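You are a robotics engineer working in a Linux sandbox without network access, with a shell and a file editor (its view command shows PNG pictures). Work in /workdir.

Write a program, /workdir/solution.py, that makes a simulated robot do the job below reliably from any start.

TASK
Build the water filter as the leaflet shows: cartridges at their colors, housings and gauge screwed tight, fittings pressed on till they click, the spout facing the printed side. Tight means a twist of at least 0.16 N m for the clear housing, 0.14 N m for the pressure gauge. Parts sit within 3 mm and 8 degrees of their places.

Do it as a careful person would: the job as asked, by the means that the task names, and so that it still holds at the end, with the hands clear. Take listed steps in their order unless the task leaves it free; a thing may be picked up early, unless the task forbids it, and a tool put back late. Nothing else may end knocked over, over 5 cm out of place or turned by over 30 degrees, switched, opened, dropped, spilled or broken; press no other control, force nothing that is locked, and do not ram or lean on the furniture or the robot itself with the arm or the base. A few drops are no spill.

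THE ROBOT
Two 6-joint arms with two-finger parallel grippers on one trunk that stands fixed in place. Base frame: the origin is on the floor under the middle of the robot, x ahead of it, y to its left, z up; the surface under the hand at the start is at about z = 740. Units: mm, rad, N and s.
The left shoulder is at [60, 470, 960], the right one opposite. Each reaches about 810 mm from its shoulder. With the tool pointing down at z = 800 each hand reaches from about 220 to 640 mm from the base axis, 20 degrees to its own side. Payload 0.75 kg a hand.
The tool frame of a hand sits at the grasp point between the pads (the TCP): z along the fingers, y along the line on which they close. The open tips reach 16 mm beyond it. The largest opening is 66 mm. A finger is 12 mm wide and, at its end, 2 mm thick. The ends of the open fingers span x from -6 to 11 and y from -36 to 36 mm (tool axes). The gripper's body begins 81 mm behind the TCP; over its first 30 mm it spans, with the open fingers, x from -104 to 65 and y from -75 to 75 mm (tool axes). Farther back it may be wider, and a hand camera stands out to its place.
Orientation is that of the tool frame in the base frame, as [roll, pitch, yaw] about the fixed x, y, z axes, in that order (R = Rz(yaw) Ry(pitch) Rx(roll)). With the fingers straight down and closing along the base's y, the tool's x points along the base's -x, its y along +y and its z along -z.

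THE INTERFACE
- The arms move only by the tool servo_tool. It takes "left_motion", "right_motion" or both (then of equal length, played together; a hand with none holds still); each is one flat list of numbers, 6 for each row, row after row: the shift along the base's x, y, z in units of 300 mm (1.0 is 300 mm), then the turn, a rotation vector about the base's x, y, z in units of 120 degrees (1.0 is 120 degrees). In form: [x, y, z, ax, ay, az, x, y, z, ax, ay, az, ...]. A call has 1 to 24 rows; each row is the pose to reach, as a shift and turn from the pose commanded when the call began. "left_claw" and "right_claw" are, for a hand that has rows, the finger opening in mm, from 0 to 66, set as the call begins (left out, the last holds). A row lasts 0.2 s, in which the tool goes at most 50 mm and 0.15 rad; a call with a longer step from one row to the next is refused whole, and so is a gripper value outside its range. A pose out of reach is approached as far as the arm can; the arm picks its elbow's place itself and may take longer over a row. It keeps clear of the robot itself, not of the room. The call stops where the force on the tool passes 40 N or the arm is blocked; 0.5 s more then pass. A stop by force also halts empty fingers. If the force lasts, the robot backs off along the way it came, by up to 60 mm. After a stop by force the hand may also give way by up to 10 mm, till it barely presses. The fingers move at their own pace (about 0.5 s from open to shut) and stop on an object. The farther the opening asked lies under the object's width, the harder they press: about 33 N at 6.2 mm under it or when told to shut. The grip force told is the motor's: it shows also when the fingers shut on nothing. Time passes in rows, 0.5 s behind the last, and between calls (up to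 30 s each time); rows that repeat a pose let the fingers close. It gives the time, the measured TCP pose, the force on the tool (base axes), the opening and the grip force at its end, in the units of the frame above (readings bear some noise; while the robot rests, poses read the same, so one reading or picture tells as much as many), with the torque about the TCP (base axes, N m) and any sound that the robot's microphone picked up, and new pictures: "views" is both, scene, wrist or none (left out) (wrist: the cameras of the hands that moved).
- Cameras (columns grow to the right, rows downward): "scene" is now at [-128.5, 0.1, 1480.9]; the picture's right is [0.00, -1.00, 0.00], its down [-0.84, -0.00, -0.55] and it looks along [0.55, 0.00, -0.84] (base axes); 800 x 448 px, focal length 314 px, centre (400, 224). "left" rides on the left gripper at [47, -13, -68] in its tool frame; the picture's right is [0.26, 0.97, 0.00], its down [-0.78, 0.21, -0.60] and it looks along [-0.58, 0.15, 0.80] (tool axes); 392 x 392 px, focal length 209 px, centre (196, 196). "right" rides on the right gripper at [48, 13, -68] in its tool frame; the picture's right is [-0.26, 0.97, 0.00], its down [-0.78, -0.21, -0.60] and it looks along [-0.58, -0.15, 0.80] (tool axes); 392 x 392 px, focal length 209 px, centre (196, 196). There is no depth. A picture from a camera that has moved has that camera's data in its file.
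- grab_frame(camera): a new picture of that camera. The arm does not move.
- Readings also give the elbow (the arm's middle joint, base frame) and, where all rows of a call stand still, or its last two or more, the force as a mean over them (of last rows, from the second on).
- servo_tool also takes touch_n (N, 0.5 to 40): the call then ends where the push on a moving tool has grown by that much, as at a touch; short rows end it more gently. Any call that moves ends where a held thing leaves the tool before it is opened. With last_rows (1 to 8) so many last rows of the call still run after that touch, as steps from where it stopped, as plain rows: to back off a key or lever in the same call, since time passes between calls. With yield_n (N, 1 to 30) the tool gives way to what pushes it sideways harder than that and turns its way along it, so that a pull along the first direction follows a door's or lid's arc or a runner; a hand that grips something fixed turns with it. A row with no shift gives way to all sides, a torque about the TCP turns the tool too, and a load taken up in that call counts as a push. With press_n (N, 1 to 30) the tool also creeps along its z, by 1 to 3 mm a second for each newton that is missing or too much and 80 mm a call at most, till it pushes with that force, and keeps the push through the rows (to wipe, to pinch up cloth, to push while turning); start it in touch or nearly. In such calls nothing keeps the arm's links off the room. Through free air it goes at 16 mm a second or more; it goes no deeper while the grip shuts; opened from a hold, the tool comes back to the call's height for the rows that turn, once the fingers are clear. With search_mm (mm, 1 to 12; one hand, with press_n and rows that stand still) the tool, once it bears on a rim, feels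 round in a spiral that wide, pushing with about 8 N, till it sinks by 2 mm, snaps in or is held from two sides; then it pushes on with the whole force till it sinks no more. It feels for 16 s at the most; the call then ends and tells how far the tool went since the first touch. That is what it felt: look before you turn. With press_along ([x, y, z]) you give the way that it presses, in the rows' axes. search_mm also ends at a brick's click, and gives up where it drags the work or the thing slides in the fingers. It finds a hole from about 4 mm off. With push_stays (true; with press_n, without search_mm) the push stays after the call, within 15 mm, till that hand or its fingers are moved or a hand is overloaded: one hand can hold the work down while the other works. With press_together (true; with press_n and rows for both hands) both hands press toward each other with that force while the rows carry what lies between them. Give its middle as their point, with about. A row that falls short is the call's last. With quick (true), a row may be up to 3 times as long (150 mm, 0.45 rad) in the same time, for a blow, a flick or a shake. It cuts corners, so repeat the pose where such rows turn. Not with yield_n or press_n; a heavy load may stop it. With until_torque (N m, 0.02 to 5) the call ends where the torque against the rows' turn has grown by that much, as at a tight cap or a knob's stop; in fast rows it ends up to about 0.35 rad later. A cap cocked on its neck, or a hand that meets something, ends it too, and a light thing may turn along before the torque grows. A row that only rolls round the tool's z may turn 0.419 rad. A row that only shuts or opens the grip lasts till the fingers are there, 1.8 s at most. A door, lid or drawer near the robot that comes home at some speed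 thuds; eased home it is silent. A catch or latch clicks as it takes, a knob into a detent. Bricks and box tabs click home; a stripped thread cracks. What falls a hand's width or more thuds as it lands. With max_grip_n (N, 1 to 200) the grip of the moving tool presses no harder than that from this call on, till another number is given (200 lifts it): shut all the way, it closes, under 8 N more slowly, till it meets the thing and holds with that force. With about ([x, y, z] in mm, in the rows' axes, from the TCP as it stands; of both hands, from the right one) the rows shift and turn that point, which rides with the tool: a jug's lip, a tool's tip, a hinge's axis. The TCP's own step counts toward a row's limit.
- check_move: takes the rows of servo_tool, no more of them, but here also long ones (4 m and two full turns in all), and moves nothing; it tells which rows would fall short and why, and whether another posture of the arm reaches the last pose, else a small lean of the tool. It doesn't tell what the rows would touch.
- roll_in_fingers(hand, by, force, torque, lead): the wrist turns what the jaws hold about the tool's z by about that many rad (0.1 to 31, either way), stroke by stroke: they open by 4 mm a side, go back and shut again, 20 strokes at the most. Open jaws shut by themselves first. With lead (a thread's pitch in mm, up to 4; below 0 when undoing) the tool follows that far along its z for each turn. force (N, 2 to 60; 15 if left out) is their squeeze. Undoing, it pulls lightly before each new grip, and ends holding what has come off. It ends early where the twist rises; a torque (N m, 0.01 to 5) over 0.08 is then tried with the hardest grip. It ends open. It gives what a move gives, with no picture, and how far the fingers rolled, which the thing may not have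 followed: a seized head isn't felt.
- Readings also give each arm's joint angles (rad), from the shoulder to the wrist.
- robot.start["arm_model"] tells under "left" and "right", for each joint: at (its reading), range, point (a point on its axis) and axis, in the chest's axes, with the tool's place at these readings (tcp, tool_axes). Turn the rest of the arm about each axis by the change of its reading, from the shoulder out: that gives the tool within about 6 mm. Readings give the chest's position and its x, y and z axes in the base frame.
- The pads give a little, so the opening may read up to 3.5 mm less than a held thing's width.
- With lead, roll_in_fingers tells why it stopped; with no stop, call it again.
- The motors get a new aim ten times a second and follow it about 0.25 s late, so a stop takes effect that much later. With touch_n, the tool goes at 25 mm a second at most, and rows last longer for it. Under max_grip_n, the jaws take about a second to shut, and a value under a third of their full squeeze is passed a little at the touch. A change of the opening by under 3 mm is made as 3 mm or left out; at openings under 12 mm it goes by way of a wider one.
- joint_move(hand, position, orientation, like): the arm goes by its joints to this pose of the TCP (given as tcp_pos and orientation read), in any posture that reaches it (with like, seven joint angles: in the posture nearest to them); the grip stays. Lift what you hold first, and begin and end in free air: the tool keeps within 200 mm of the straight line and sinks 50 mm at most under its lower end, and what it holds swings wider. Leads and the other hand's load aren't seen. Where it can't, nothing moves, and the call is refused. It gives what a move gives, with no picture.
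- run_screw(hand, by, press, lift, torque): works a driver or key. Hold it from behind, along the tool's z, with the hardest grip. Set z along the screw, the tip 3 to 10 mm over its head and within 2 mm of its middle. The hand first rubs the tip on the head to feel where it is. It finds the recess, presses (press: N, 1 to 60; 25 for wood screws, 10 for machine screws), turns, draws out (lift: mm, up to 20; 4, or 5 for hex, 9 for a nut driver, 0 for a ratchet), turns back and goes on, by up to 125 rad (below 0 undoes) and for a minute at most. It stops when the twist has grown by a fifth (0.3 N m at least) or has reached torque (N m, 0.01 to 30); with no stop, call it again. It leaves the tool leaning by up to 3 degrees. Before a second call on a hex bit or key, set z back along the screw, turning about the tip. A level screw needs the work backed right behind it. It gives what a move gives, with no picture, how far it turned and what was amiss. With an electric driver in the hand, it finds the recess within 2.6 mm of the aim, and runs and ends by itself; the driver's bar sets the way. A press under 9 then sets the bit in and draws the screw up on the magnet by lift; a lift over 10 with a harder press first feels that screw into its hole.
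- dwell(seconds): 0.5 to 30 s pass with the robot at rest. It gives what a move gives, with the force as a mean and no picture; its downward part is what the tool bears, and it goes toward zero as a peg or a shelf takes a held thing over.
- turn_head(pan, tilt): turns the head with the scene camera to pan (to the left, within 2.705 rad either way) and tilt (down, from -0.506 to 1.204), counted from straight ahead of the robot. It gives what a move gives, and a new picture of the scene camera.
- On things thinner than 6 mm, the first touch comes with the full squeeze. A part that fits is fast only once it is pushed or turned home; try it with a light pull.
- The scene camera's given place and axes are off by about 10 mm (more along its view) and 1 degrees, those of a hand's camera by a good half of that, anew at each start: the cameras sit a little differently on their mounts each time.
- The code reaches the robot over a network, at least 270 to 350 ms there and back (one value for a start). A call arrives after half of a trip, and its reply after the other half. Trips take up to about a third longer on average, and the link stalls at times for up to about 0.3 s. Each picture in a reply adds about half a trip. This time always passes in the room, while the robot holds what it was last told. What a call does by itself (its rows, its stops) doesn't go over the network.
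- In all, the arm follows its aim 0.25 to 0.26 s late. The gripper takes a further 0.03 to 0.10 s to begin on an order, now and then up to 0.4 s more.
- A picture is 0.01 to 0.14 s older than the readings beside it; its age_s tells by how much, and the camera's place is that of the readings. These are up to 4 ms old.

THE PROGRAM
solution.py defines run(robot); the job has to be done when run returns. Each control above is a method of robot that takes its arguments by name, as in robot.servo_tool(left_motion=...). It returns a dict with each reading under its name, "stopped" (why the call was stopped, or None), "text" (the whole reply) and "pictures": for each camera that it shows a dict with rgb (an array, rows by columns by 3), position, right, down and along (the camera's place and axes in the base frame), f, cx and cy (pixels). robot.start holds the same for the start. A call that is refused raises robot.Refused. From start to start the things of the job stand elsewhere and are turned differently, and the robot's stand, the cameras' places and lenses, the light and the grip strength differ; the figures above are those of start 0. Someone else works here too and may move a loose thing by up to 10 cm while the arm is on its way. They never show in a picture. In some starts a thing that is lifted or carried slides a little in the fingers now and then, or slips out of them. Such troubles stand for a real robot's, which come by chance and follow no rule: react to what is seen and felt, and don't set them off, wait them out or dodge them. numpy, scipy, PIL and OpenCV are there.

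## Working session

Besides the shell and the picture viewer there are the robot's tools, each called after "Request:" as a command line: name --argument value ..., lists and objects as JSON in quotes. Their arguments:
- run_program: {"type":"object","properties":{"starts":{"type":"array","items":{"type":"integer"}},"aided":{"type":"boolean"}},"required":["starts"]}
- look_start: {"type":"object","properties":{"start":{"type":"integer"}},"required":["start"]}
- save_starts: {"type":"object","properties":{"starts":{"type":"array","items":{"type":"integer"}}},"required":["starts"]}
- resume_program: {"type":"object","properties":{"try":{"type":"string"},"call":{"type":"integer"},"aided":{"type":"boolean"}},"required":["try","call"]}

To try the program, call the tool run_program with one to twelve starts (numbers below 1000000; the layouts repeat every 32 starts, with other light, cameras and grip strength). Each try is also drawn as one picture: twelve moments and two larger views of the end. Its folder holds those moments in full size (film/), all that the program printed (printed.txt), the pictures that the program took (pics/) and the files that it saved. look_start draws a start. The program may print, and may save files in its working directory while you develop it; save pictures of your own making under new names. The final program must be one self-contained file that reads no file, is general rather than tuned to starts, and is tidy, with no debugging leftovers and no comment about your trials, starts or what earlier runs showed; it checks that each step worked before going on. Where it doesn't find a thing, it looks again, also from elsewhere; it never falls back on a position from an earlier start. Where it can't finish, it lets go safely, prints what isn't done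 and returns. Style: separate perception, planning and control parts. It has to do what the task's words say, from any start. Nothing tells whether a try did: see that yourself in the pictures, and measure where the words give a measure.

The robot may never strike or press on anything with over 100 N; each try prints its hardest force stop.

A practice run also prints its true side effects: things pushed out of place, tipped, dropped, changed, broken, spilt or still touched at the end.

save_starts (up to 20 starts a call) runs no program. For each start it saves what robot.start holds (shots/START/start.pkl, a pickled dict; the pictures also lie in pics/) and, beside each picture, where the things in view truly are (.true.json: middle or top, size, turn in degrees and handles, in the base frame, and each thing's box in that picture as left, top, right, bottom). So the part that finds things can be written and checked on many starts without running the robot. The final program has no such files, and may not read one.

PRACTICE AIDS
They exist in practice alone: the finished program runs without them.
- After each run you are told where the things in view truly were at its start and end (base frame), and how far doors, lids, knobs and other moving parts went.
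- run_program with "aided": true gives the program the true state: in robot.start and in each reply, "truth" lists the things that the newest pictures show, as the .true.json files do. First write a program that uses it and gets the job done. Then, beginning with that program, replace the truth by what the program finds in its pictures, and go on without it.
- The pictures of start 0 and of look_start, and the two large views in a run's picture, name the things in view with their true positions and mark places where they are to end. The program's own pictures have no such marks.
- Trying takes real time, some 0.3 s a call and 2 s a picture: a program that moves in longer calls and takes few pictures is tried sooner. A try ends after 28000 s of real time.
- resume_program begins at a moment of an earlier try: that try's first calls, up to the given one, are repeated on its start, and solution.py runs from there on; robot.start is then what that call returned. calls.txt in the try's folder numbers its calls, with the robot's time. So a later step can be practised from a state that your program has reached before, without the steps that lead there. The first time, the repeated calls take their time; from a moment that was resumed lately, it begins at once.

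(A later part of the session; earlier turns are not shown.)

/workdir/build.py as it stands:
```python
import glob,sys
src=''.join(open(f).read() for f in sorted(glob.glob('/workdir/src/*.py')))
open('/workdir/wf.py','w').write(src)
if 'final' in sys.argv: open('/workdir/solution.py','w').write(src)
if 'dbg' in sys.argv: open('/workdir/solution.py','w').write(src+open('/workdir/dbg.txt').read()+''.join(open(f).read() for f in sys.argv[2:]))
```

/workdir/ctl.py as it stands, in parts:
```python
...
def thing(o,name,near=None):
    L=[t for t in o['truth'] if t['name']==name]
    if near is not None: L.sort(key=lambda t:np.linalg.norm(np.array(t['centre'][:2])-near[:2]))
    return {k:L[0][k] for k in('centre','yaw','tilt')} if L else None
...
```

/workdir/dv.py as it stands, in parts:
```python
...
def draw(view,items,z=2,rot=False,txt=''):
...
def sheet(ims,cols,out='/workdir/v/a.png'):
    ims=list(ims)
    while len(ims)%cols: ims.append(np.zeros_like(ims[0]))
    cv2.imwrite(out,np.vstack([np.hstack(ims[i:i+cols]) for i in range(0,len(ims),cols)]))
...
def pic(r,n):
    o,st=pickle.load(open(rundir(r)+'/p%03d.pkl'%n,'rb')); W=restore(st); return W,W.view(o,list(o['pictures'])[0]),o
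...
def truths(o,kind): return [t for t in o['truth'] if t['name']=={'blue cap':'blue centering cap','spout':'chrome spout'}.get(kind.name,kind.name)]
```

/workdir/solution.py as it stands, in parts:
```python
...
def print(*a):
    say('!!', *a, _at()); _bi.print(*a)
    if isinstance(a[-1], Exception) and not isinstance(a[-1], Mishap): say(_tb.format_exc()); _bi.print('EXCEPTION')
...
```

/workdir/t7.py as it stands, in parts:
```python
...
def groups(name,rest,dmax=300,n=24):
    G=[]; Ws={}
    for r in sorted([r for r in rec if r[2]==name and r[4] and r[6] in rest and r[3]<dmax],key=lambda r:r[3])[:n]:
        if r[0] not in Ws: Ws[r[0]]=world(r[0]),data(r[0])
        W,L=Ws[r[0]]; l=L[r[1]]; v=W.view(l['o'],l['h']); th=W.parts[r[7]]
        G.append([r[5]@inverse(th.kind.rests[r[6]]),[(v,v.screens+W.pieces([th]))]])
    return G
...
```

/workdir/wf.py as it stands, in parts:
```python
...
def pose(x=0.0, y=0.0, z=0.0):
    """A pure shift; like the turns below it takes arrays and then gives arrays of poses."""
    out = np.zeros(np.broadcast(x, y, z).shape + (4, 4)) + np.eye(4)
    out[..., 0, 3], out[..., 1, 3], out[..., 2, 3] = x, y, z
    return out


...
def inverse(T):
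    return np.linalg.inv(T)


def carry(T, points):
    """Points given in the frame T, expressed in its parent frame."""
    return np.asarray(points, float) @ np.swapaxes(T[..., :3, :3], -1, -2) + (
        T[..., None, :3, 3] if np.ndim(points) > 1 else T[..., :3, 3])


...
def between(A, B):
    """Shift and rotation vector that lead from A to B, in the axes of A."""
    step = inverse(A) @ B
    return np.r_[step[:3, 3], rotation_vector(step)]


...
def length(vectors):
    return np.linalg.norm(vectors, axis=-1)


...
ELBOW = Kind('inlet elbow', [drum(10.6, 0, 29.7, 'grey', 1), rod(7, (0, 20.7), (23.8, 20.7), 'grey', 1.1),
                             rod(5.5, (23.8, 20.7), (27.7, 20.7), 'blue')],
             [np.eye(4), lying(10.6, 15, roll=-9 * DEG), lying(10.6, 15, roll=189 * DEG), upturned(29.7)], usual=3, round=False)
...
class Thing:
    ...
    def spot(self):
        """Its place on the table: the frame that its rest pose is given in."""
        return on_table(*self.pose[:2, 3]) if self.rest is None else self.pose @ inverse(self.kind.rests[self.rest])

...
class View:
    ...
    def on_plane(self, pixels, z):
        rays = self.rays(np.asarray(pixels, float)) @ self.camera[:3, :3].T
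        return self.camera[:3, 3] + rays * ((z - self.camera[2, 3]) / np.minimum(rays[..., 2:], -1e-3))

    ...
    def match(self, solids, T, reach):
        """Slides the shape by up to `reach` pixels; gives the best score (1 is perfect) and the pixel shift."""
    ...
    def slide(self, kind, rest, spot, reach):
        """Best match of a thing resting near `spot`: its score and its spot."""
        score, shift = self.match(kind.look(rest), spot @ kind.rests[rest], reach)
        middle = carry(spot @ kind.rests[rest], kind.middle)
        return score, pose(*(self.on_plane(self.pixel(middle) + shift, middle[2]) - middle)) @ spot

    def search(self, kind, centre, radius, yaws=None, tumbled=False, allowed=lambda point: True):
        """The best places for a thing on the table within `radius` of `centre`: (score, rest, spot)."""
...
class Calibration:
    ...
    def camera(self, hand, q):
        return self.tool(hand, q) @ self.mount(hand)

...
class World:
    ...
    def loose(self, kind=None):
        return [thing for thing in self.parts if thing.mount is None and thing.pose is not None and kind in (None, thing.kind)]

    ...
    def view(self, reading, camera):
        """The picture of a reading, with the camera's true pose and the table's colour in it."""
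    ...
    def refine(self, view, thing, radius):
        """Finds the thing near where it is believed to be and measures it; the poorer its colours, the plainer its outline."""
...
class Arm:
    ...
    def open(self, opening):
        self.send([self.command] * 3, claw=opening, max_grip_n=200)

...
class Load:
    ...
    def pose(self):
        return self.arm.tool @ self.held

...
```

```bash
cd /workdir; grep -h "refine" runs/038_*/t.txt runs/03[4567]_*/t.txt | python3 -c "
import sys,re,collections
R=collections.defaultdict(list)
for l in sys.stdin:
    m=re.match(r'\s*refine p\d+ (.*?) r(\d+) (ok|FAIL) share (\S+) n(\d+).*rest (\w+) (.*)',l)
    if not m: continue
    k,r,ok,sh,n,rest,t=m.groups()
    R[(k,rest,'r25' if int(r)>=25 else 'r<',ok)].append((float(sh),int(n),'notruth' in t))
import numpy as np
for k in sorted(R):
    a=np.array(R[k]); print(k,len(a),'share',np.percentile(a[:,0],[0,10,50]).round(2),'n',np.percentile(a[:,1],[0,10,50]).round(),'notruth',int(a[:,2].sum()))
"; cat > t60.py <<'E'
from dv import *
W,v,o=pic('038_start50',25)
t=[t for t in W.parts if t.kind is ELBOW][0]
print(t.pose[:3,3],t.rest,t.doubt)
print([ (round(s,2),r,T[:2,3]) for s,r,T in v.search(ELBOW,t.spot[:2,3],25)[:6]])
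W.refine(v,t,25)
a=draw(v,[(ELBOW.solids,t.pose,[])],2,True)
W,v,o=pic('038_start50',24)
b=draw(v,[],2,True)
sheet([a,b],2)
E
python3 t60.py
```

```text
('black cartridge', '0', 'r25', 'FAIL') 2 share [0.   0.01 0.03] n [0. 0. 2.] notruth 0
('black cartridge', '0', 'r25', 'ok') 31 share [0.82 0.92 1.  ] n [46. 53. 58.] notruth 0
('black cartridge', '0', 'r<', 'ok') 47 share [0.6  0.8  0.96] n [ 68.  94. 106.] notruth 0
('black cartridge', '1', 'r25', 'ok') 5 share [0.2  0.22 0.29] n [10. 12. 15.] notruth 0
('black cartridge', '1', 'r<', 'ok') 3 share [0.81 0.82 0.84] n [68. 74. 98.] notruth 0
('blue cap', '0', 'r25', 'FAIL') 1 share [0. 0. 0.] n [0. 0. 0.] notruth 1
('blue cap', '0', 'r25', 'ok') 109 share [0.   0.93 1.  ] n [ 0. 34. 43.] notruth 0
('blue cap', '0', 'r<', 'FAIL') 4 share [0. 0. 0.] n [0. 0. 0.] notruth 4
('blue cap', '0', 'r<', 'ok') 181 share [0.59 0.93 1.  ] n [36. 59. 90.] notruth 0
('blue cap', '1', 'r25', 'ok') 1 share [0.71 0.71 0.71] n [15. 15. 15.] notruth 0
('blue cap', '2', 'r25', 'ok') 15 share [0.93 1.   1.  ] n [38. 41. 42.] notruth 0
('blue cap', '2', 'r<', 'FAIL') 6 share [0.41 0.42 0.48] n [23. 24. 27.] notruth 0
('blue cap', '2', 'r<', 'ok') 5 share [0.55 0.56 0.59] n [17. 17. 23.] notruth 0
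('clear housing', '0', 'r25', 'ok') 11 share [0.84 0.89 0.95] n [ 95.  96. 111.] notruth 0
('clear housing', '0', 'r<', 'ok') 86 share [0.66 0.84 0.97] n [ 82. 110. 148.] notruth 0
('clear housing', '1', 'r25', 'ok') 110 share [0.08 0.14 0.82] n [10. 21. 84.] notruth 34
('clear housing', '1', 'r<', 'FAIL') 10 share [0.08 0.09 0.11] n [10. 16. 24.] notruth 0
('clear housing', '1', 'r<', 'ok') 130 share [0.16 0.72 0.84] n [ 19.  97. 162.] notruth 13
('green flow knob', '0', 'r25', 'FAIL') 3 share [0. 0. 0.] n [0. 0. 0.] notruth 3
('green flow knob', '0', 'r25', 'ok') 38 share [0.66 0.8  0.96] n [19. 24. 32.] notruth 0
('green flow knob', '0', 'r<', 'FAIL') 3 share [0. 0. 0.] n [0. 0. 0.] notruth 3
('green flow knob', '0', 'r<', 'ok') 81 share [0.66 0.87 0.96] n [29. 47. 67.] notruth 0
('green flow knob', '1', 'r25', 'ok') 4 share [0.33 0.37 0.48] n [12. 13. 16.] notruth 0
('green flow knob', '1', 'r<', 'ok') 3 share [0.73 0.74 0.8 ] n [24. 24. 25.] notruth 0
('inlet elbow', '0', 'r25', 'FAIL') 13 share [0.   0.   0.08] n [0. 0. 5.] notruth 13
('inlet elbow', '0', 'r<', 'FAIL') 1 share [0. 0. 0.] n [0. 0. 0.] notruth 1
('inlet elbow', '0', 'r<', 'ok') 36 share [0.7  0.8  0.98] n [54. 66. 77.] notruth 0
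('inlet elbow', '1', 'r25', 'FAIL') 3 share [0.03 0.03 0.03] n [3. 3. 3.] notruth 3
('inlet elbow', '1', 'r25', 'ok') 3 share [0.19 0.23 0.38] n [ 8.  9. 13.] notruth 1
('inlet elbow', '2', 'r25', 'FAIL') 9 share [0.37 0.49 0.53] n [10. 36. 53.] notruth 1
('inlet elbow', '2', 'r25', 'ok') 40 share [0.1  0.27 0.96] n [ 8. 11. 36.] notruth 0
('inlet elbow', '2', 'r<', 'FAIL') 4 share [0.3  0.38 0.56] n [28. 32. 45.] notruth 0
('inlet elbow', '2', 'r<', 'ok') 81 share [0.59 0.84 0.98] n [34. 62. 88.] notruth 0
('orange cartridge', '0', 'r25', 'FAIL') 1 share [0. 0. 0.] n [0. 0. 0.] notruth 1
('orange cartridge', '0', 'r25', 'ok') 34 share [0.89 0.96 0.99] n [39. 51. 66.] notruth 0
('orange cartridge', '0', 'r<', 'FAIL') 1 share [0. 0. 0.] n [0. 0. 0.] notruth 1
('orange cartridge', '0', 'r<', 'ok') 65 share [0.72 0.86 0.96] n [ 55.  87. 102.] notruth 0
('orange cartridge', '1', 'r25', 'ok') 7 share [0.08 0.19 0.34] n [ 4. 10. 18.] notruth 0
('orange cartridge', '1', 'r<', 'ok') 5 share [0.9  0.93 0.97] n [ 69.  80. 114.] notruth 0
('orange cartridge', 'None', 'r<', 'ok') 36 share [0.77 0.82 0.94] n [44. 64. 83.] notruth 0
('pressure gauge', '0', 'r25', 'FAIL') 7 share [0.02 0.04 0.47] n [ 1.  2. 21.] notruth 0
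('pressure gauge', '0', 'r25', 'ok') 33 share [0.55 0.57 0.83] n [14. 24. 38.] notruth 0
('pressure gauge', '0', 'r<', 'ok') 79 share [0.61 0.76 0.89] n [ 44.  76. 108.] notruth 0
('pressure gauge', '3', 'r25', 'FAIL') 10 share [0.4 0.4 0.5] n [40. 40. 52.] notruth 0
('pressure gauge', '3', 'r25', 'ok') 2 share [0.4  0.41 0.46] n [21. 21. 22.] notruth 0
('pressure gauge', '3', 'r<', 'ok') 2 share [0.58 0.59 0.62] n [33. 33. 35.] notruth 0
('red port cap', '0', 'r25', 'FAIL') 3 share [0. 0. 0.] n [0. 0. 0.] notruth 1
('red port cap', '0', 'r25', 'ok') 40 share [0.91 0.95 1.  ] n [16. 19. 22.] notruth 0
('red port cap', '0', 'r<', 'FAIL') 2 share [0. 0. 0.] n [0. 0. 0.] notruth 2
('red port cap', '0', 'r<', 'ok') 83 share [0.7  0.88 0.95] n [28. 39. 46.] notruth 0
('red port cap', '1', 'r25', 'ok') 2 share [0.68 0.7  0.76] n [13. 13. 14.] notruth 0
('red port cap', '1', 'r<', 'ok') 1 share [0.81 0.81 0.81] n [30. 30. 30.] notruth 0
('red port cap', '2', 'r25', 'ok') 2 share [0.92 0.92 0.94] n [22. 22. 22.] notruth 0
('rubber seal', '0', 'r25', 'FAIL') 26 share [0.   0.05 0.3 ] n [0. 1. 8.] notruth 13
('rubber seal', '0', 'r25', 'ok') 115 share [0.   0.69 0.81] n [ 0. 25. 32.] notruth 0
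('rubber seal', '0', 'r<', 'FAIL') 9 share [0.   0.   0.38] n [ 0.  0. 26.] notruth 1
('rubber seal', '0', 'r<', 'ok') 174 share [0.55 0.69 0.84] n [18. 42. 73.] notruth 0
('rubber seal', '1', 'r25', 'FAIL') 4 share [0.25 0.27 0.32] n [5. 6. 8.] notruth 3
('rubber seal', '1', 'r<', 'ok') 3 share [0.45 0.51 0.75] n [ 9. 16. 42.] notruth 0
('rubber seal', 'None', 'r25', 'FAIL') 2 share [0.19 0.21 0.31] n [13. 15. 22.] notruth 0
('rubber seal', 'None', 'r<', 'FAIL') 2 share [0.19 0.21 0.31] n [13. 15. 22.] notruth 0
('rubber seal', 'None', 'r<', 'ok') 43 share [0.74 0.78 0.89] n [41. 48. 65.] notruth 0
('spout', '0', 'r25', 'FAIL') 3 share [0.18 0.19 0.23] n [17. 18. 22.] notruth 3
('spout', '0', 'r25', 'ok') 1 share [0.29 0.29 0.29] n [27. 27. 27.] notruth 1
('spout', '0', 'r<', 'ok') 2 share [0.48 0.52 0.67] n [137. 140. 150.] notruth 0
('spout', '1', 'r25', 'FAIL') 5 share [0.36 0.39 0.44] n [36. 42. 52.] notruth 3
('spout', '1', 'r25', 'ok') 42 share [0.07 0.23 0.73] n [ 6. 21. 86.] notruth 35
('spout', '1', 'r<', 'FAIL') 5 share [0.4  0.41 0.43] n [63. 65. 69.] notruth 0
('spout', '1', 'r<', 'ok') 66 share [0.4  0.5  0.63] n [ 43.  78. 150.] notruth 24
('spout', '2', 'r25', 'ok') 4 share [0.17 0.31 0.68] n [16. 29. 64.] notruth 4
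('spout', '2', 'r<', 'FAIL') 2 share [0.31 0.32 0.34] n [84. 87. 98.] notruth 1
('spout', '2', 'r<', 'ok') 3 share [0.34 0.39 0.57] n [85. 86. 90.] notruth 2
('spout', 'None', 'r<', 'ok') 2 share [0.73 0.73 0.74] n [122. 125. 137.] notruth 0
('white cartridge', '0', 'r25', 'ok') 33 share [0.98 0.99 1.  ] n [39. 42. 58.] notruth 0
('white cartridge', '0', 'r<', 'ok') 56 share [0.71 0.86 0.95] n [56. 76. 95.] notruth 0
('white cartridge', '1', 'r25', 'ok') 4 share [0.09 0.12 0.22] n [ 4.  6. 11.] notruth 0
('white cartridge', '1', 'r<', 'ok') 1 share [0.92 0.92 0.92] n [60. 60. 60.] notruth 0
[769.58 126.14 750.6 ] 1 25.0
[(0.28, 1, array([766.68, 121.06])), (0.28, 2, array([760.56, 126.33])), (0.28, 2, array([759.36, 125.21])), (0.27, 1, array([759.36, 125.21])), (0.17, 0, array([748.79, 133.82]))]
```

View /workdir/v/a.png

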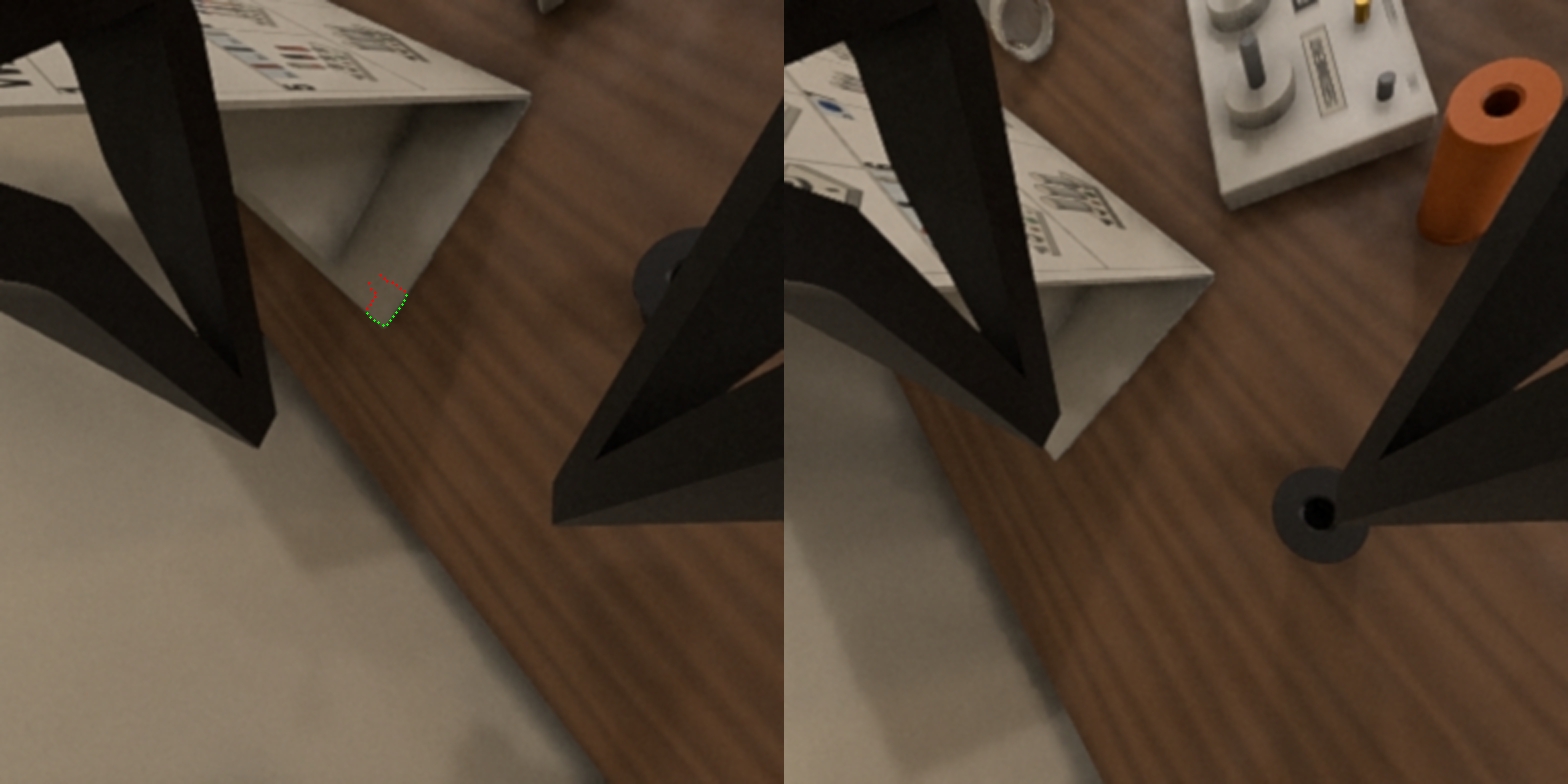

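```bash
cd /workdir; ls runs | tr '\n' ' '; du -sh runs; df -h /workdir | tail -1; cat > t61.py <<'E'
from dv import *
import re,wf
W,v,o=pic('038_start50',25)
print('corner in leaflet frame',carry(inverse(W.leaflet.pose),v.on_plane(np.array([392-192.,392-163]),740)), carry(inverse(W.leaflet.pose),[759.8,125.4,740]))
out=[]
for d in sorted(glob.glob('runs/038_*')+glob.glob('runs/035_*')):
    r=d.split('/')[1]
    for l in open(d+'/t.txt'):
        m=re.match(r'\s*refine p(\d+) (.*?) r(\d+) (ok|FAIL) share (\S+) n(\d+) \[\s*(\S+)\s+(\S+)\s*\] rest (\w+) (.*)',l)
        if not m: continue
        n,k,rad,ok,sh,pts,x,y,rest,t=m.groups()
        if int(rad)<25 and ok=='ok': continue
        try: W,v,o=pic(r,int(n))
        except Exception as e: continue
        if 'scene' in o['pictures']: continue
        c=[t for t in W.loose() if t.kind.name==k and t.rest is not None]
        if not c: continue
        th=min(c,key=lambda t:length(t.spot[:2,3]-(float(x),float(y))))
        if length(th.spot[:2,3]-(float(x),float(y)))>70: continue
        F=[]
        fr=W.fit_resting
        def g(view,thing,rest,spot):
            f=fr(view,thing,rest,spot); F.append((view.slide(thing.kind,rest,f.pose,2)[0],f.share,f.points,rest,f.pose)); return f
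        W.fit_resting=g
        res=W.refine(v,th,float(rad))
        if res: b=min(F,key=lambda f:length(between(f[4],th.spot)[[0,1]])+abs(between(f[4],th.spot)[5])*10+10*(f[3]!=th.rest))
        else: b=max(F,key=lambda f:f[0]+f[1])
        cen=carry(b[4]@th.kind.rests[b[3]],th.kind.middle)
        T=truths(o,th.kind); dist=min([length(np.array(t['centre'])-cen) for t in T],default=-1)
        out.append((r,int(n),k,int(rad),res,b[0],b[1],b[2],b[3],dist,length(v.camera[:3,3]-cen)))
pickle.dump(out,open('t61.pkl','wb'))
for o in sorted(out,key=lambda o:(o[2],o[5]+o[6])):
    if o[5]+o[6]<1.25 or not o[4]: print('%s p%d %s r%d %s score %.2f share %.2f n%d rest%d dist %.0f range %.0f'%o)
E
time python3 t61.py
```

```text
002_start1 004_start0 005_start0 005_start7 006_start0 007_start0 008_start0 009_start0 010_start1 010_start2 010_start3 011_start3 012_start3 013_start0 014_start0 015_start0 016_start0 017_start0 018_start0 019_start0 020_start0 021_start0 022_start0 023_start0 023_start1 024_start10 024_start11 024_start12 024_start13 024_start2 024_start3 024_start4 024_start5 024_start6 024_start7 024_start8 024_start9 025_start0 025_start8 026_start0 027_start0 027_start3 027_start5 027_start6 028_start0 028_start14 028_start15 028_start16 028_start3 028_start7 029_start0 030_start0 031_start0 031_start1 031_start14 031_start15 031_start16 031_start2 031_start3 031_start7 032_start10 032_start11 032_start12 032_start14 032_start4 032_start5 032_start6 032_start7 032_start8 032_start9 033_start9 034_start14 035_start10 035_start17 035_start19 035_start21 035_start23 035_start27 035_start28 035_start4 035_start7 035_start9 036_start27 037_start18 037_start19 037_start20 037_start22 037_start23 037_start24 037_start25 037_start26 037_start29 037_start30 037_start31 037_start9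 038_start50 038_start51 038_start52 038_start54 038_start56 038_start57 038_start58 038_start61 038_start62 038_start63 6.1G	runs
/dev/vda        252G  7.7G   74G  10% /
corner in leaflet frame [190.46 206.84  -0.  ] [170.94 205.35  -0.  ]
035_start28 p13 blue cap r25 False score -0.04 share 0.00 n0 rest0 dist 2 range 508
038_start54 p13 blue cap r25 False score -0.00 share 0.00 n0 rest0 dist 11 range 589
038_start58 p13 blue cap r25 False score 0.00 share 0.00 n0 rest0 dist 7 range 319
038_start61 p13 blue cap r25 False score 0.00 share 0.00 n0 rest0 dist 11 range 310
038_start51 p106 blue cap r1 False score 0.00 share 0.00 n0 rest0 dist 70 range 147
038_start62 p34 blue cap r5 False score 0.00 share 0.00 n0 rest0 dist 65 range 136
038_start61 p22 blue cap r5 False score 0.00 share 0.00 n0 rest0 dist 72 range 129
035_start9 p13 blue cap r25 False score 0.00 share 0.00 n0 rest0 dist 18 range 547
038_start61 p13 blue cap r25 False score 0.18 share 0.03 n1 rest0 dist 13 range 278
035_start9 p13 blue cap r25 True score 0.73 share 0.48 n12 rest0 dist 34 range 443
038_start62 p13 blue cap r25 True score 0.66 share 0.57 n16 rest0 dist 18 range 475
038_start51 p13 clear housing r25 False score -0.00 share 0.00 n0 rest1 dist 6 range 425
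035_start28 p13 clear housing r25 False score -0.00 share 0.00 n0 rest1 dist 4 range 296
035_start9 p13 clear housing r25 False score -0.00 share 0.00 n0 rest1 dist 16 range 296
035_start19 p13 clear housing r25 False score -0.00 share 0.00 n0 rest1 dist 20 range 424
035_start9 p13 clear housing r25 False score 0.00 share 0.00 n0 rest1 dist 20 range 299
038_start56 p13 clear housing r25 False score 0.00 share 0.00 n0 rest1 dist 19 range 280
035_start4 p13 clear housing r25 False score 0.05 share 0.07 n8 rest1 dist 27 range 461
038_start57 p159 clear housing r5 False score 0.10 share 0.13 n26 rest1 dist 35 range 208
038_start63 p147 clear housing r5 False score 0.16 share 0.10 n22 rest1 dist 26 range 183
038_start56 p197 clear housing r5 False score 0.17 share 0.10 n20 rest1 dist 30 range 198
035_start27 p173 clear housing r5 False score 0.18 share 0.11 n26 rest1 dist 22 range 172
035_start9 p206 clear housing r5 False score 0.20 share 0.09 n17 rest1 dist 27 range 220
035_start9 p222 clear housing r5 False score 0.24 share 0.13 n27 rest1 dist 18 range 166
038_start61 p207 clear housing r5 False score 0.35 share 0.16 n33 rest1 dist 17 range 198
038_start61 p13 clear housing r25 False score 0.22 share 0.31 n15 rest1 dist 33 range 543
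038_start62 p13 clear housing r25 True score 0.28 share 0.55 n32 rest1 dist 11 range 323
035_start23 p13 clear housing r25 False score 0.58 share 0.41 n19 rest1 dist 42 range 558
038_start63 p13 clear housing r25 True score 0.49 share 0.51 n18 rest1 dist 27 range 476
035_start23 p13 clear housing r25 True score 0.57 share 0.46 n43 rest1 dist 32 range 507
038_start56 p197 clear housing r60 True score 0.49 share 0.63 n117 rest1 dist 7 range 198
038_start52 p13 clear housing r25 True score 0.68 share 0.45 n32 rest0 dist 44 range 534
035_start10 p13 clear housing r25 True score 0.43 share 0.74 n26 rest0 dist 9 range 247
035_start21 p13 clear housing r25 True score 0.69 share 0.55 n31 rest1 dist 20 range 597
038_start52 p59 green flow knob r5 False score -0.00 share 0.00 n0 rest0 dist 87 range 129
035_start19 p13 green flow knob r25 False score 0.00 share 0.00 n0 rest0 dist 17 range 346
035_start21 p13 green flow knob r25 False score 0.00 share 0.00 n0 rest0 dist 21 range 346
035_start23 p13 green flow knob r25 False score 0.00 share 0.00 n0 rest0 dist 15 range 294
035_start27 p13 green flow knob r25 False score 0.00 share 0.00 n0 rest0 dist 1 range 322
038_start51 p13 green flow knob r25 False score 0.00 share 0.00 n0 rest0 dist 7 range 346
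038_start52 p13 green flow knob r25 False score 0.00 share 0.00 n0 rest0 dist 5 range 397
038_start63 p13 green flow knob r25 False score 0.00 share 0.00 n0 rest0 dist 6 range 429
038_start50 p13 green flow knob r25 False score 0.02 share 0.00 n0 rest0 dist 4 range 362
035_start10 p13 inlet elbow r25 False score 0.00 share 0.00 n0 rest1 dist 10 range 329
035_start21 p13 inlet elbow r25 False score 0.00 share 0.00 n0 rest2 dist 25 range 317
035_start27 p13 inlet elbow r25 False score 0.00 share 0.00 n0 rest2 dist 8 range 304
038_start63 p13 inlet elbow r25 False score 0.00 share 0.00 n0 rest2 dist 15 range 344
038_start58 p13 inlet elbow r25 False score 0.00 share 0.00 n0 rest2 dist 14 range 419
038_start56 p29 inlet elbow r5 False score 0.00 share 0.00 n0 rest0 dist 74 range 139
038_start56 p29 inlet elbow r60 False score 0.00 share 0.00 n0 rest0 dist 74 range 139
038_start56 p30 inlet elbow r25 False score 0.00 share 0.00 n0 rest0 dist 74 range 268
035_start23 p43 inlet elbow r25 False score -0.00 share 0.01 n1 rest0 dist 578 range 142
035_start9 p59 inlet elbow r25 False score 0.02 share 0.03 n3 rest1 dist 100 range 135
035_start9 p65 inlet elbow r25 False score 0.04 share 0.08 n5 rest0 dist 744 range 152
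035_start9 p65 inlet elbow r60 False score 0.04 share 0.08 n5 rest0 dist 744 range 152
035_start9 p50 inlet elbow r5 False score 0.17 share 0.30 n28 rest2 dist 11 range 129
035_start23 p48 inlet elbow r25 False score 0.39 share 0.26 n22 rest0 dist 594 range 135
035_start23 p48 inlet elbow r60 False score 0.39 share 0.26 n22 rest0 dist 594 range 135
035_start9 p59 inlet elbow r60 False score 0.42 share 0.27 n26 rest0 dist 25 range 153
038_start50 p25 inlet elbow r25 True score 0.27 share 0.48 n13 rest1 dist 631 range 352
038_start63 p30 inlet elbow r2 False score 0.23 share 0.55 n43 rest2 dist 10 range 149
038_start63 p30 inlet elbow r60 False score 0.23 share 0.55 n43 rest2 dist 10 range 149
035_start9 p42 inlet elbow r25 False score 0.26 share 0.52 n53 rest2 dist 11 range 164
035_start9 p42 inlet elbow r60 False score 0.26 share 0.52 n53 rest2 dist 11 range 164
035_start9 p76 inlet elbow r25 False score 0.27 share 0.52 n52 rest2 dist 11 range 167
035_start9 p76 inlet elbow r60 False score 0.27 share 0.52 n52 rest2 dist 11 range 167
038_start63 p27 inlet elbow r5 False score 0.25 share 0.56 n47 rest2 dist 10 range 136
035_start23 p43 inlet elbow r60 False score 0.51 share 0.31 n17 rest0 dist 612 range 138
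035_start9 p40 inlet elbow r5 True score 0.28 share 0.62 n61 rest2 dist 10 range 167
035_start9 p40 inlet elbow r60 True score 0.28 share 0.62 n61 rest2 dist 10 range 167
035_start9 p52 inlet elbow r25 True score 0.27 share 0.65 n51 rest2 dist 10 range 202
035_start9 p52 inlet elbow r60 True score 0.27 share 0.65 n51 rest2 dist 10 range 202
038_start57 p13 inlet elbow r25 True score 0.48 share 0.45 n13 rest0 dist 13 range 452
038_start56 p13 inlet elbow r25 False score 0.58 share 0.40 n12 rest0 dist 17 range 363
035_start4 p13 inlet elbow r25 True score 0.47 share 0.57 n13 rest0 dist 17 range 336
038_start62 p13 inlet elbow r25 True score 0.37 share 0.69 n20 rest2 dist 10 range 407
035_start10 p13 orange cartridge r25 False score 0.00 share 0.00 n0 rest0 dist 3 range 595
038_start63 p13 orange cartridge r25 False score 0.01 share 0.00 n0 rest0 dist 8 range 496
035_start7 p13 orange cartridge r25 True score 0.41 share 0.55 n17 rest0 dist 28 range 542
035_start28 p13 orange cartridge r25 True score 0.46 share 0.51 n18 rest0 dist 19 range 533
035_start4 p13 orange cartridge r25 True score 0.65 share 0.44 n19 rest0 dist 21 range 471
035_start9 p13 orange cartridge r25 True score 0.46 share 0.65 n15 rest0 dist 14 range 502
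038_start62 p13 orange cartridge r25 True score 0.55 share 0.69 n24 rest0 dist 14 range 559
035_start23 p13 pressure gauge r25 False score -0.00 share 0.00 n0 rest0 dist 15 range 449
035_start17 p13 pressure gauge r25 False score 0.00 share 0.00 n0 rest0 dist 4 range 422
035_start21 p13 pressure gauge r25 False score 0.00 share 0.00 n0 rest0 dist 24 range 438
035_start4 p13 pressure gauge r25 False score 0.00 share 0.00 n0 rest0 dist 21 range 394
038_start52 p13 pressure gauge r25 False score 0.00 share 0.00 n0 rest0 dist 10 range 515
038_start54 p13 pressure gauge r25 False score 0.00 share 0.00 n0 rest0 dist 8 range 351
038_start62 p13 pressure gauge r25 False score 0.00 share 0.00 n0 rest0 dist 5 range 466
035_start7 p13 pressure gauge r25 False score 0.00 share 0.00 n0 rest0 dist 11 range 375
035_start10 p13 pressure gauge r25 False score 0.00 share 0.00 n0 rest0 dist 7 range 388
035_start23 p90 pressure gauge r25 True score 0.55 share 0.50 n65 rest3 dist -1 range 145
035_start23 p90 pressure gauge r60 True score 0.55 share 0.50 n65 rest3 dist -1 range 145
035_start27 p21 pressure gauge r25 False score 0.79 share 0.25 n2 rest0 dist 3 range 282
035_start27 p21 pressure gauge r25 False score 0.79 share 0.25 n2 rest0 dist 3 range 282
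035_start23 p101 pressure gauge r25 True score 0.47 share 0.61 n69 rest3 dist -1 range 191
035_start23 p101 pressure gauge r60 True score 0.47 share 0.61 n69 rest3 dist -1 range 191
035_start23 p123 pressure gauge r25 True score 0.51 share 0.60 n71 rest3 dist -1 range 168
035_start23 p123 pressure gauge r60 True score 0.51 share 0.60 n71 rest3 dist -1 range 168
035_start23 p112 pressure gauge r25 True score 0.55 share 0.56 n78 rest3 dist -1 range 151
035_start23 p112 pressure gauge r60 True score 0.55 share 0.56 n78 rest3 dist -1 range 151
035_start23 p134 pressure gauge r25 True score 0.46 share 0.67 n61 rest3 dist -1 range 259
035_start23 p134 pressure gauge r60 True score 0.46 share 0.67 n61 rest3 dist -1 range 259
035_start28 p38 red port cap r2 False score -0.00 share 0.00 n0 rest0 dist 98 range 148
035_start28 p38 red port cap r60 False score -0.00 share 0.00 n0 rest0 dist 98 range 148
035_start19 p13 red port cap r25 False score 0.00 share 0.00 n0 rest0 dist 19 range 286
035_start23 p13 red port cap r25 False score 0.00 share 0.00 n0 rest0 dist 16 range 481
035_start27 p13 red port cap r25 False score 0.00 share 0.00 n0 rest0 dist 2 range 360
035_start28 p13 red port cap r25 False score 0.00 share 0.00 n0 rest0 dist 5 range 350
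035_start9 p13 red port cap r25 False score 0.00 share 0.00 n0 rest0 dist 18 range 368
038_start51 p13 red port cap r25 False score 0.00 share 0.00 n0 rest0 dist 8 range 286
038_start63 p13 red port cap r25 False score 0.00 share 0.00 n0 rest0 dist 5 range 450
035_start21 p13 red port cap r25 False score 0.00 share 0.00 n0 rest0 dist 25 range 486
038_start58 p49 red port cap r5 False score 0.00 share 0.00 n0 rest0 dist 100 range 128
038_start62 p13 red port cap r25 True score 0.61 share 0.63 n12 rest0 dist 24 range 508
038_start58 p13 rubber seal r25 False score -0.00 share 0.00 n0 rest0 dist 7 range 330
038_start63 p72 rubber seal r1 False score -0.00 share 0.00 n0 rest0 dist 52 range 146
035_start7 p13 rubber seal r25 False score -0.00 share 0.00 n0 rest0 dist 8 range 618
035_start19 p13 rubber seal r25 False score 0.00 share 0.00 n0 rest0 dist 18 range 303
035_start23 p13 rubber seal r25 False score 0.00 share 0.00 n0 rest0 dist 15 range 371
038_start51 p13 rubber seal r25 False score 0.00 share 0.00 n0 rest0 dist 6 range 303
035_start9 p13 rubber seal r25 False score 0.00 share 0.00 n0 rest0 dist 18 range 627
035_start28 p13 rubber seal r25 False score 0.00 share 0.00 n0 rest0 dist 5 range 669
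038_start54 p13 rubber seal r25 False score 0.00 share 0.00 n0 rest0 dist 10 range 548
038_start63 p13 rubber seal r25 False score 0.00 share 0.00 n0 rest0 dist 7 range 324
038_start54 p13 rubber seal r25 False score 0.01 share 0.00 n0 rest0 dist 10 range 537
035_start10 p122 rubber seal r25 False score 0.03 share 0.10 n6 rest0 dist 71 range 156
035_start28 p199 rubber seal r25 False score 0.03 share 0.13 n5 rest0 dist 65 range 291
035_start28 p199 rubber seal r60 False score 0.03 share 0.13 n5 rest0 dist 65 range 291
035_start10 p135 rubber seal r25 False score 0.11 share 0.07 n1 rest0 dist 175 range 284
035_start10 p135 rubber seal r60 False score 0.11 share 0.07 n1 rest0 dist 175 range 284
038_start61 p91 rubber seal r25 False score 0.03 share 0.18 n4 rest1 dist 90 range 298
038_start62 p13 rubber seal r25 False score 0.16 share 0.10 n1 rest0 dist 4 range 578
035_start10 p95 rubber seal r25 False score 0.28 share 0.30 n24 rest0 dist 86 range 145
035_start10 p95 rubber seal r60 False score 0.28 share 0.30 n24 rest0 dist 86 range 145
038_start54 p13 rubber seal r25 False score 0.11 share 0.50 n6 rest0 dist 13 range 669
038_start61 p85 rubber seal r25 False score 0.39 share 0.27 n4 rest1 dist 283 range 313
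038_start51 p77 rubber seal r2 False score 0.29 share 0.38 n35 rest0 dist 5 range 144
038_start51 p77 rubber seal r60 False score 0.29 share 0.38 n35 rest0 dist 5 range 144
038_start61 p88 rubber seal r25 False score 0.28 share 0.42 n10 rest1 dist 179 range 347
038_start50 p13 rubber seal r25 False score 0.51 share 0.22 n2 rest0 dist 38 range 663
035_start10 p122 rubber seal r60 False score 0.35 share 0.41 n12 rest0 dist 138 range 205
038_start51 p79 rubber seal r5 False score 0.32 share 0.45 n43 rest0 dist 5 range 134
038_start61 p113 rubber seal r25 True score 0.11 share 0.71 n15 rest0 dist -1 range 348
035_start17 p117 rubber seal r5 False score 0.45 share 0.38 n26 rest0 dist 12 range 140
035_start17 p144 rubber seal r5 False score 0.45 share 0.39 n25 rest0 dist 12 range 140
035_start17 p150 rubber seal r5 False score 0.48 share 0.39 n32 rest0 dist 13 range 141
038_start58 p90 rubber seal r25 False score 0.39 share 0.50 n11 rest1 dist 59 range 304
038_start62 p18 rubber seal r25 True score 0.15 share 0.76 n29 rest0 dist 2 range 265
035_start17 p116 rubber seal r25 True score 0.37 share 0.57 n25 rest0 dist 12 range 149
035_start17 p152 rubber seal r25 True score 0.42 share 0.52 n22 rest0 dist 12 range 174
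035_start17 p152 rubber seal r60 True score 0.42 share 0.52 n22 rest0 dist 12 range 174
038_start51 p81 rubber seal r25 True score 0.40 share 0.55 n21 rest0 dist 5 range 335
035_start17 p147 rubber seal r5 True score 0.52 share 0.45 n37 rest0 dist 12 range 142
035_start17 p121 rubber seal r25 True score 0.49 share 0.49 n21 rest0 dist 12 range 182
035_start17 p121 rubber seal r60 True score 0.49 share 0.49 n21 rest0 dist 12 range 182
038_start63 p13 rubber seal r25 False score 0.52 share 0.47 n7 rest0 dist 7 range 555
035_start17 p119 rubber seal r25 True score 0.53 share 0.47 n28 rest0 dist 13 range 174
035_start17 p119 rubber seal r60 True score 0.53 share 0.47 n28 rest0 dist 13 range 174
038_start58 p13 rubber seal r25 True score 0.59 share 0.44 n17 rest0 dist 34 range 343
035_start17 p132 rubber seal r25 True score 0.56 share 0.47 n19 rest0 dist 12 range 236
035_start17 p132 rubber seal r60 True score 0.56 share 0.47 n19 rest0 dist 12 range 236
038_start51 p78 rubber seal r25 True score 0.39 share 0.68 n30 rest0 dist 5 range 276
035_start17 p143 rubber seal r25 True score 0.54 share 0.56 n20 rest0 dist 12 range 228
038_start61 p20 rubber seal r25 True score 0.28 share 0.84 n31 rest0 dist 2 range 337
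035_start17 p146 rubber seal r25 True score 0.52 share 0.61 n23 rest0 dist 12 range 211
038_start50 p29 rubber seal r25 True score 0.29 share 0.88 n36 rest0 dist 6 range 293
038_start52 p13 rubber seal r25 False score 0.44 share 0.78 n7 rest0 dist 11 range 455
035_start17 p149 rubber seal r25 True score 0.59 share 0.63 n36 rest0 dist 13 range 234
038_start52 p21 rubber seal r25 True score 0.50 share 0.74 n31 rest0 dist 5 range 277
038_start51 p173 spout r5 False score 0.28 share 0.31 n84 rest2 dist 18 range 135
038_start62 p15 spout r25 False score 0.25 share 0.36 n29 rest2 dist -1 range 363
038_start56 p215 spout r5 False score 0.21 share 0.42 n67 rest1 dist 15 range 164
038_start56 p222 spout r5 False score 0.18 share 0.44 n72 rest1 dist 15 range 164
038_start56 p214 spout r2 False score 0.23 share 0.40 n63 rest1 dist 15 range 209
038_start56 p219 spout r2 False score 0.21 share 0.43 n69 rest1 dist 15 range 193
038_start56 p219 spout r60 False score 0.21 share 0.43 n69 rest1 dist 15 range 193
038_start56 p210 spout r5 False score 0.21 share 0.44 n71 rest1 dist 16 range 163
038_start56 p214 spout r60 True score 0.23 share 0.43 n66 rest1 dist 15 range 209
038_start61 p15 spout r25 False score 0.33 share 0.33 n19 rest2 dist -1 range 356
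038_start58 p17 spout r25 True score 0.20 share 0.50 n58 rest1 dist -1 range 337
038_start51 p17 spout r25 True score 0.40 share 0.47 n23 rest2 dist -1 range 328
038_start56 p20 spout r25 True score 0.56 share 0.54 n68 rest1 dist -1 range 334
038_start52 p178 spout r25 True score 0.50 share 0.60 n59 rest1 dist 23 range 325
038_start62 p20 spout r25 True score 0.42 share 0.71 n87 rest1 dist -1 range 296
038_start54 p20 spout r25 True score 0.42 share 0.82 n99 rest1 dist -1 range 293
038_start54 p13 white cartridge r25 False score -0.00 share 0.00 n0 rest0 dist 10 range 602
035_start28 p13 white cartridge r25 False score 0.00 share 0.00 n0 rest0 dist 3 range 595
038_start63 p13 white cartridge r25 False score -0.13 share 0.33 n5 rest0 dist 9 range 593
038_start62 p13 white cartridge r25 False score 0.09 share 0.31 n4 rest0 dist 6 range 570
038_start61 p13 white cartridge r25 True score 0.32 share 0.80 n20 rest0 dist 23 range 467
038_start58 p13 white cartridge r25 True score 0.38 share 0.75 n24 rest0 dist 40 range 336
035_start21 p13 white cartridge r25 True score 0.59 share 0.65 n13 rest0 dist 30 range 581
real	2m8.223s
user	2m6.628s
sys	0m0.452s
```

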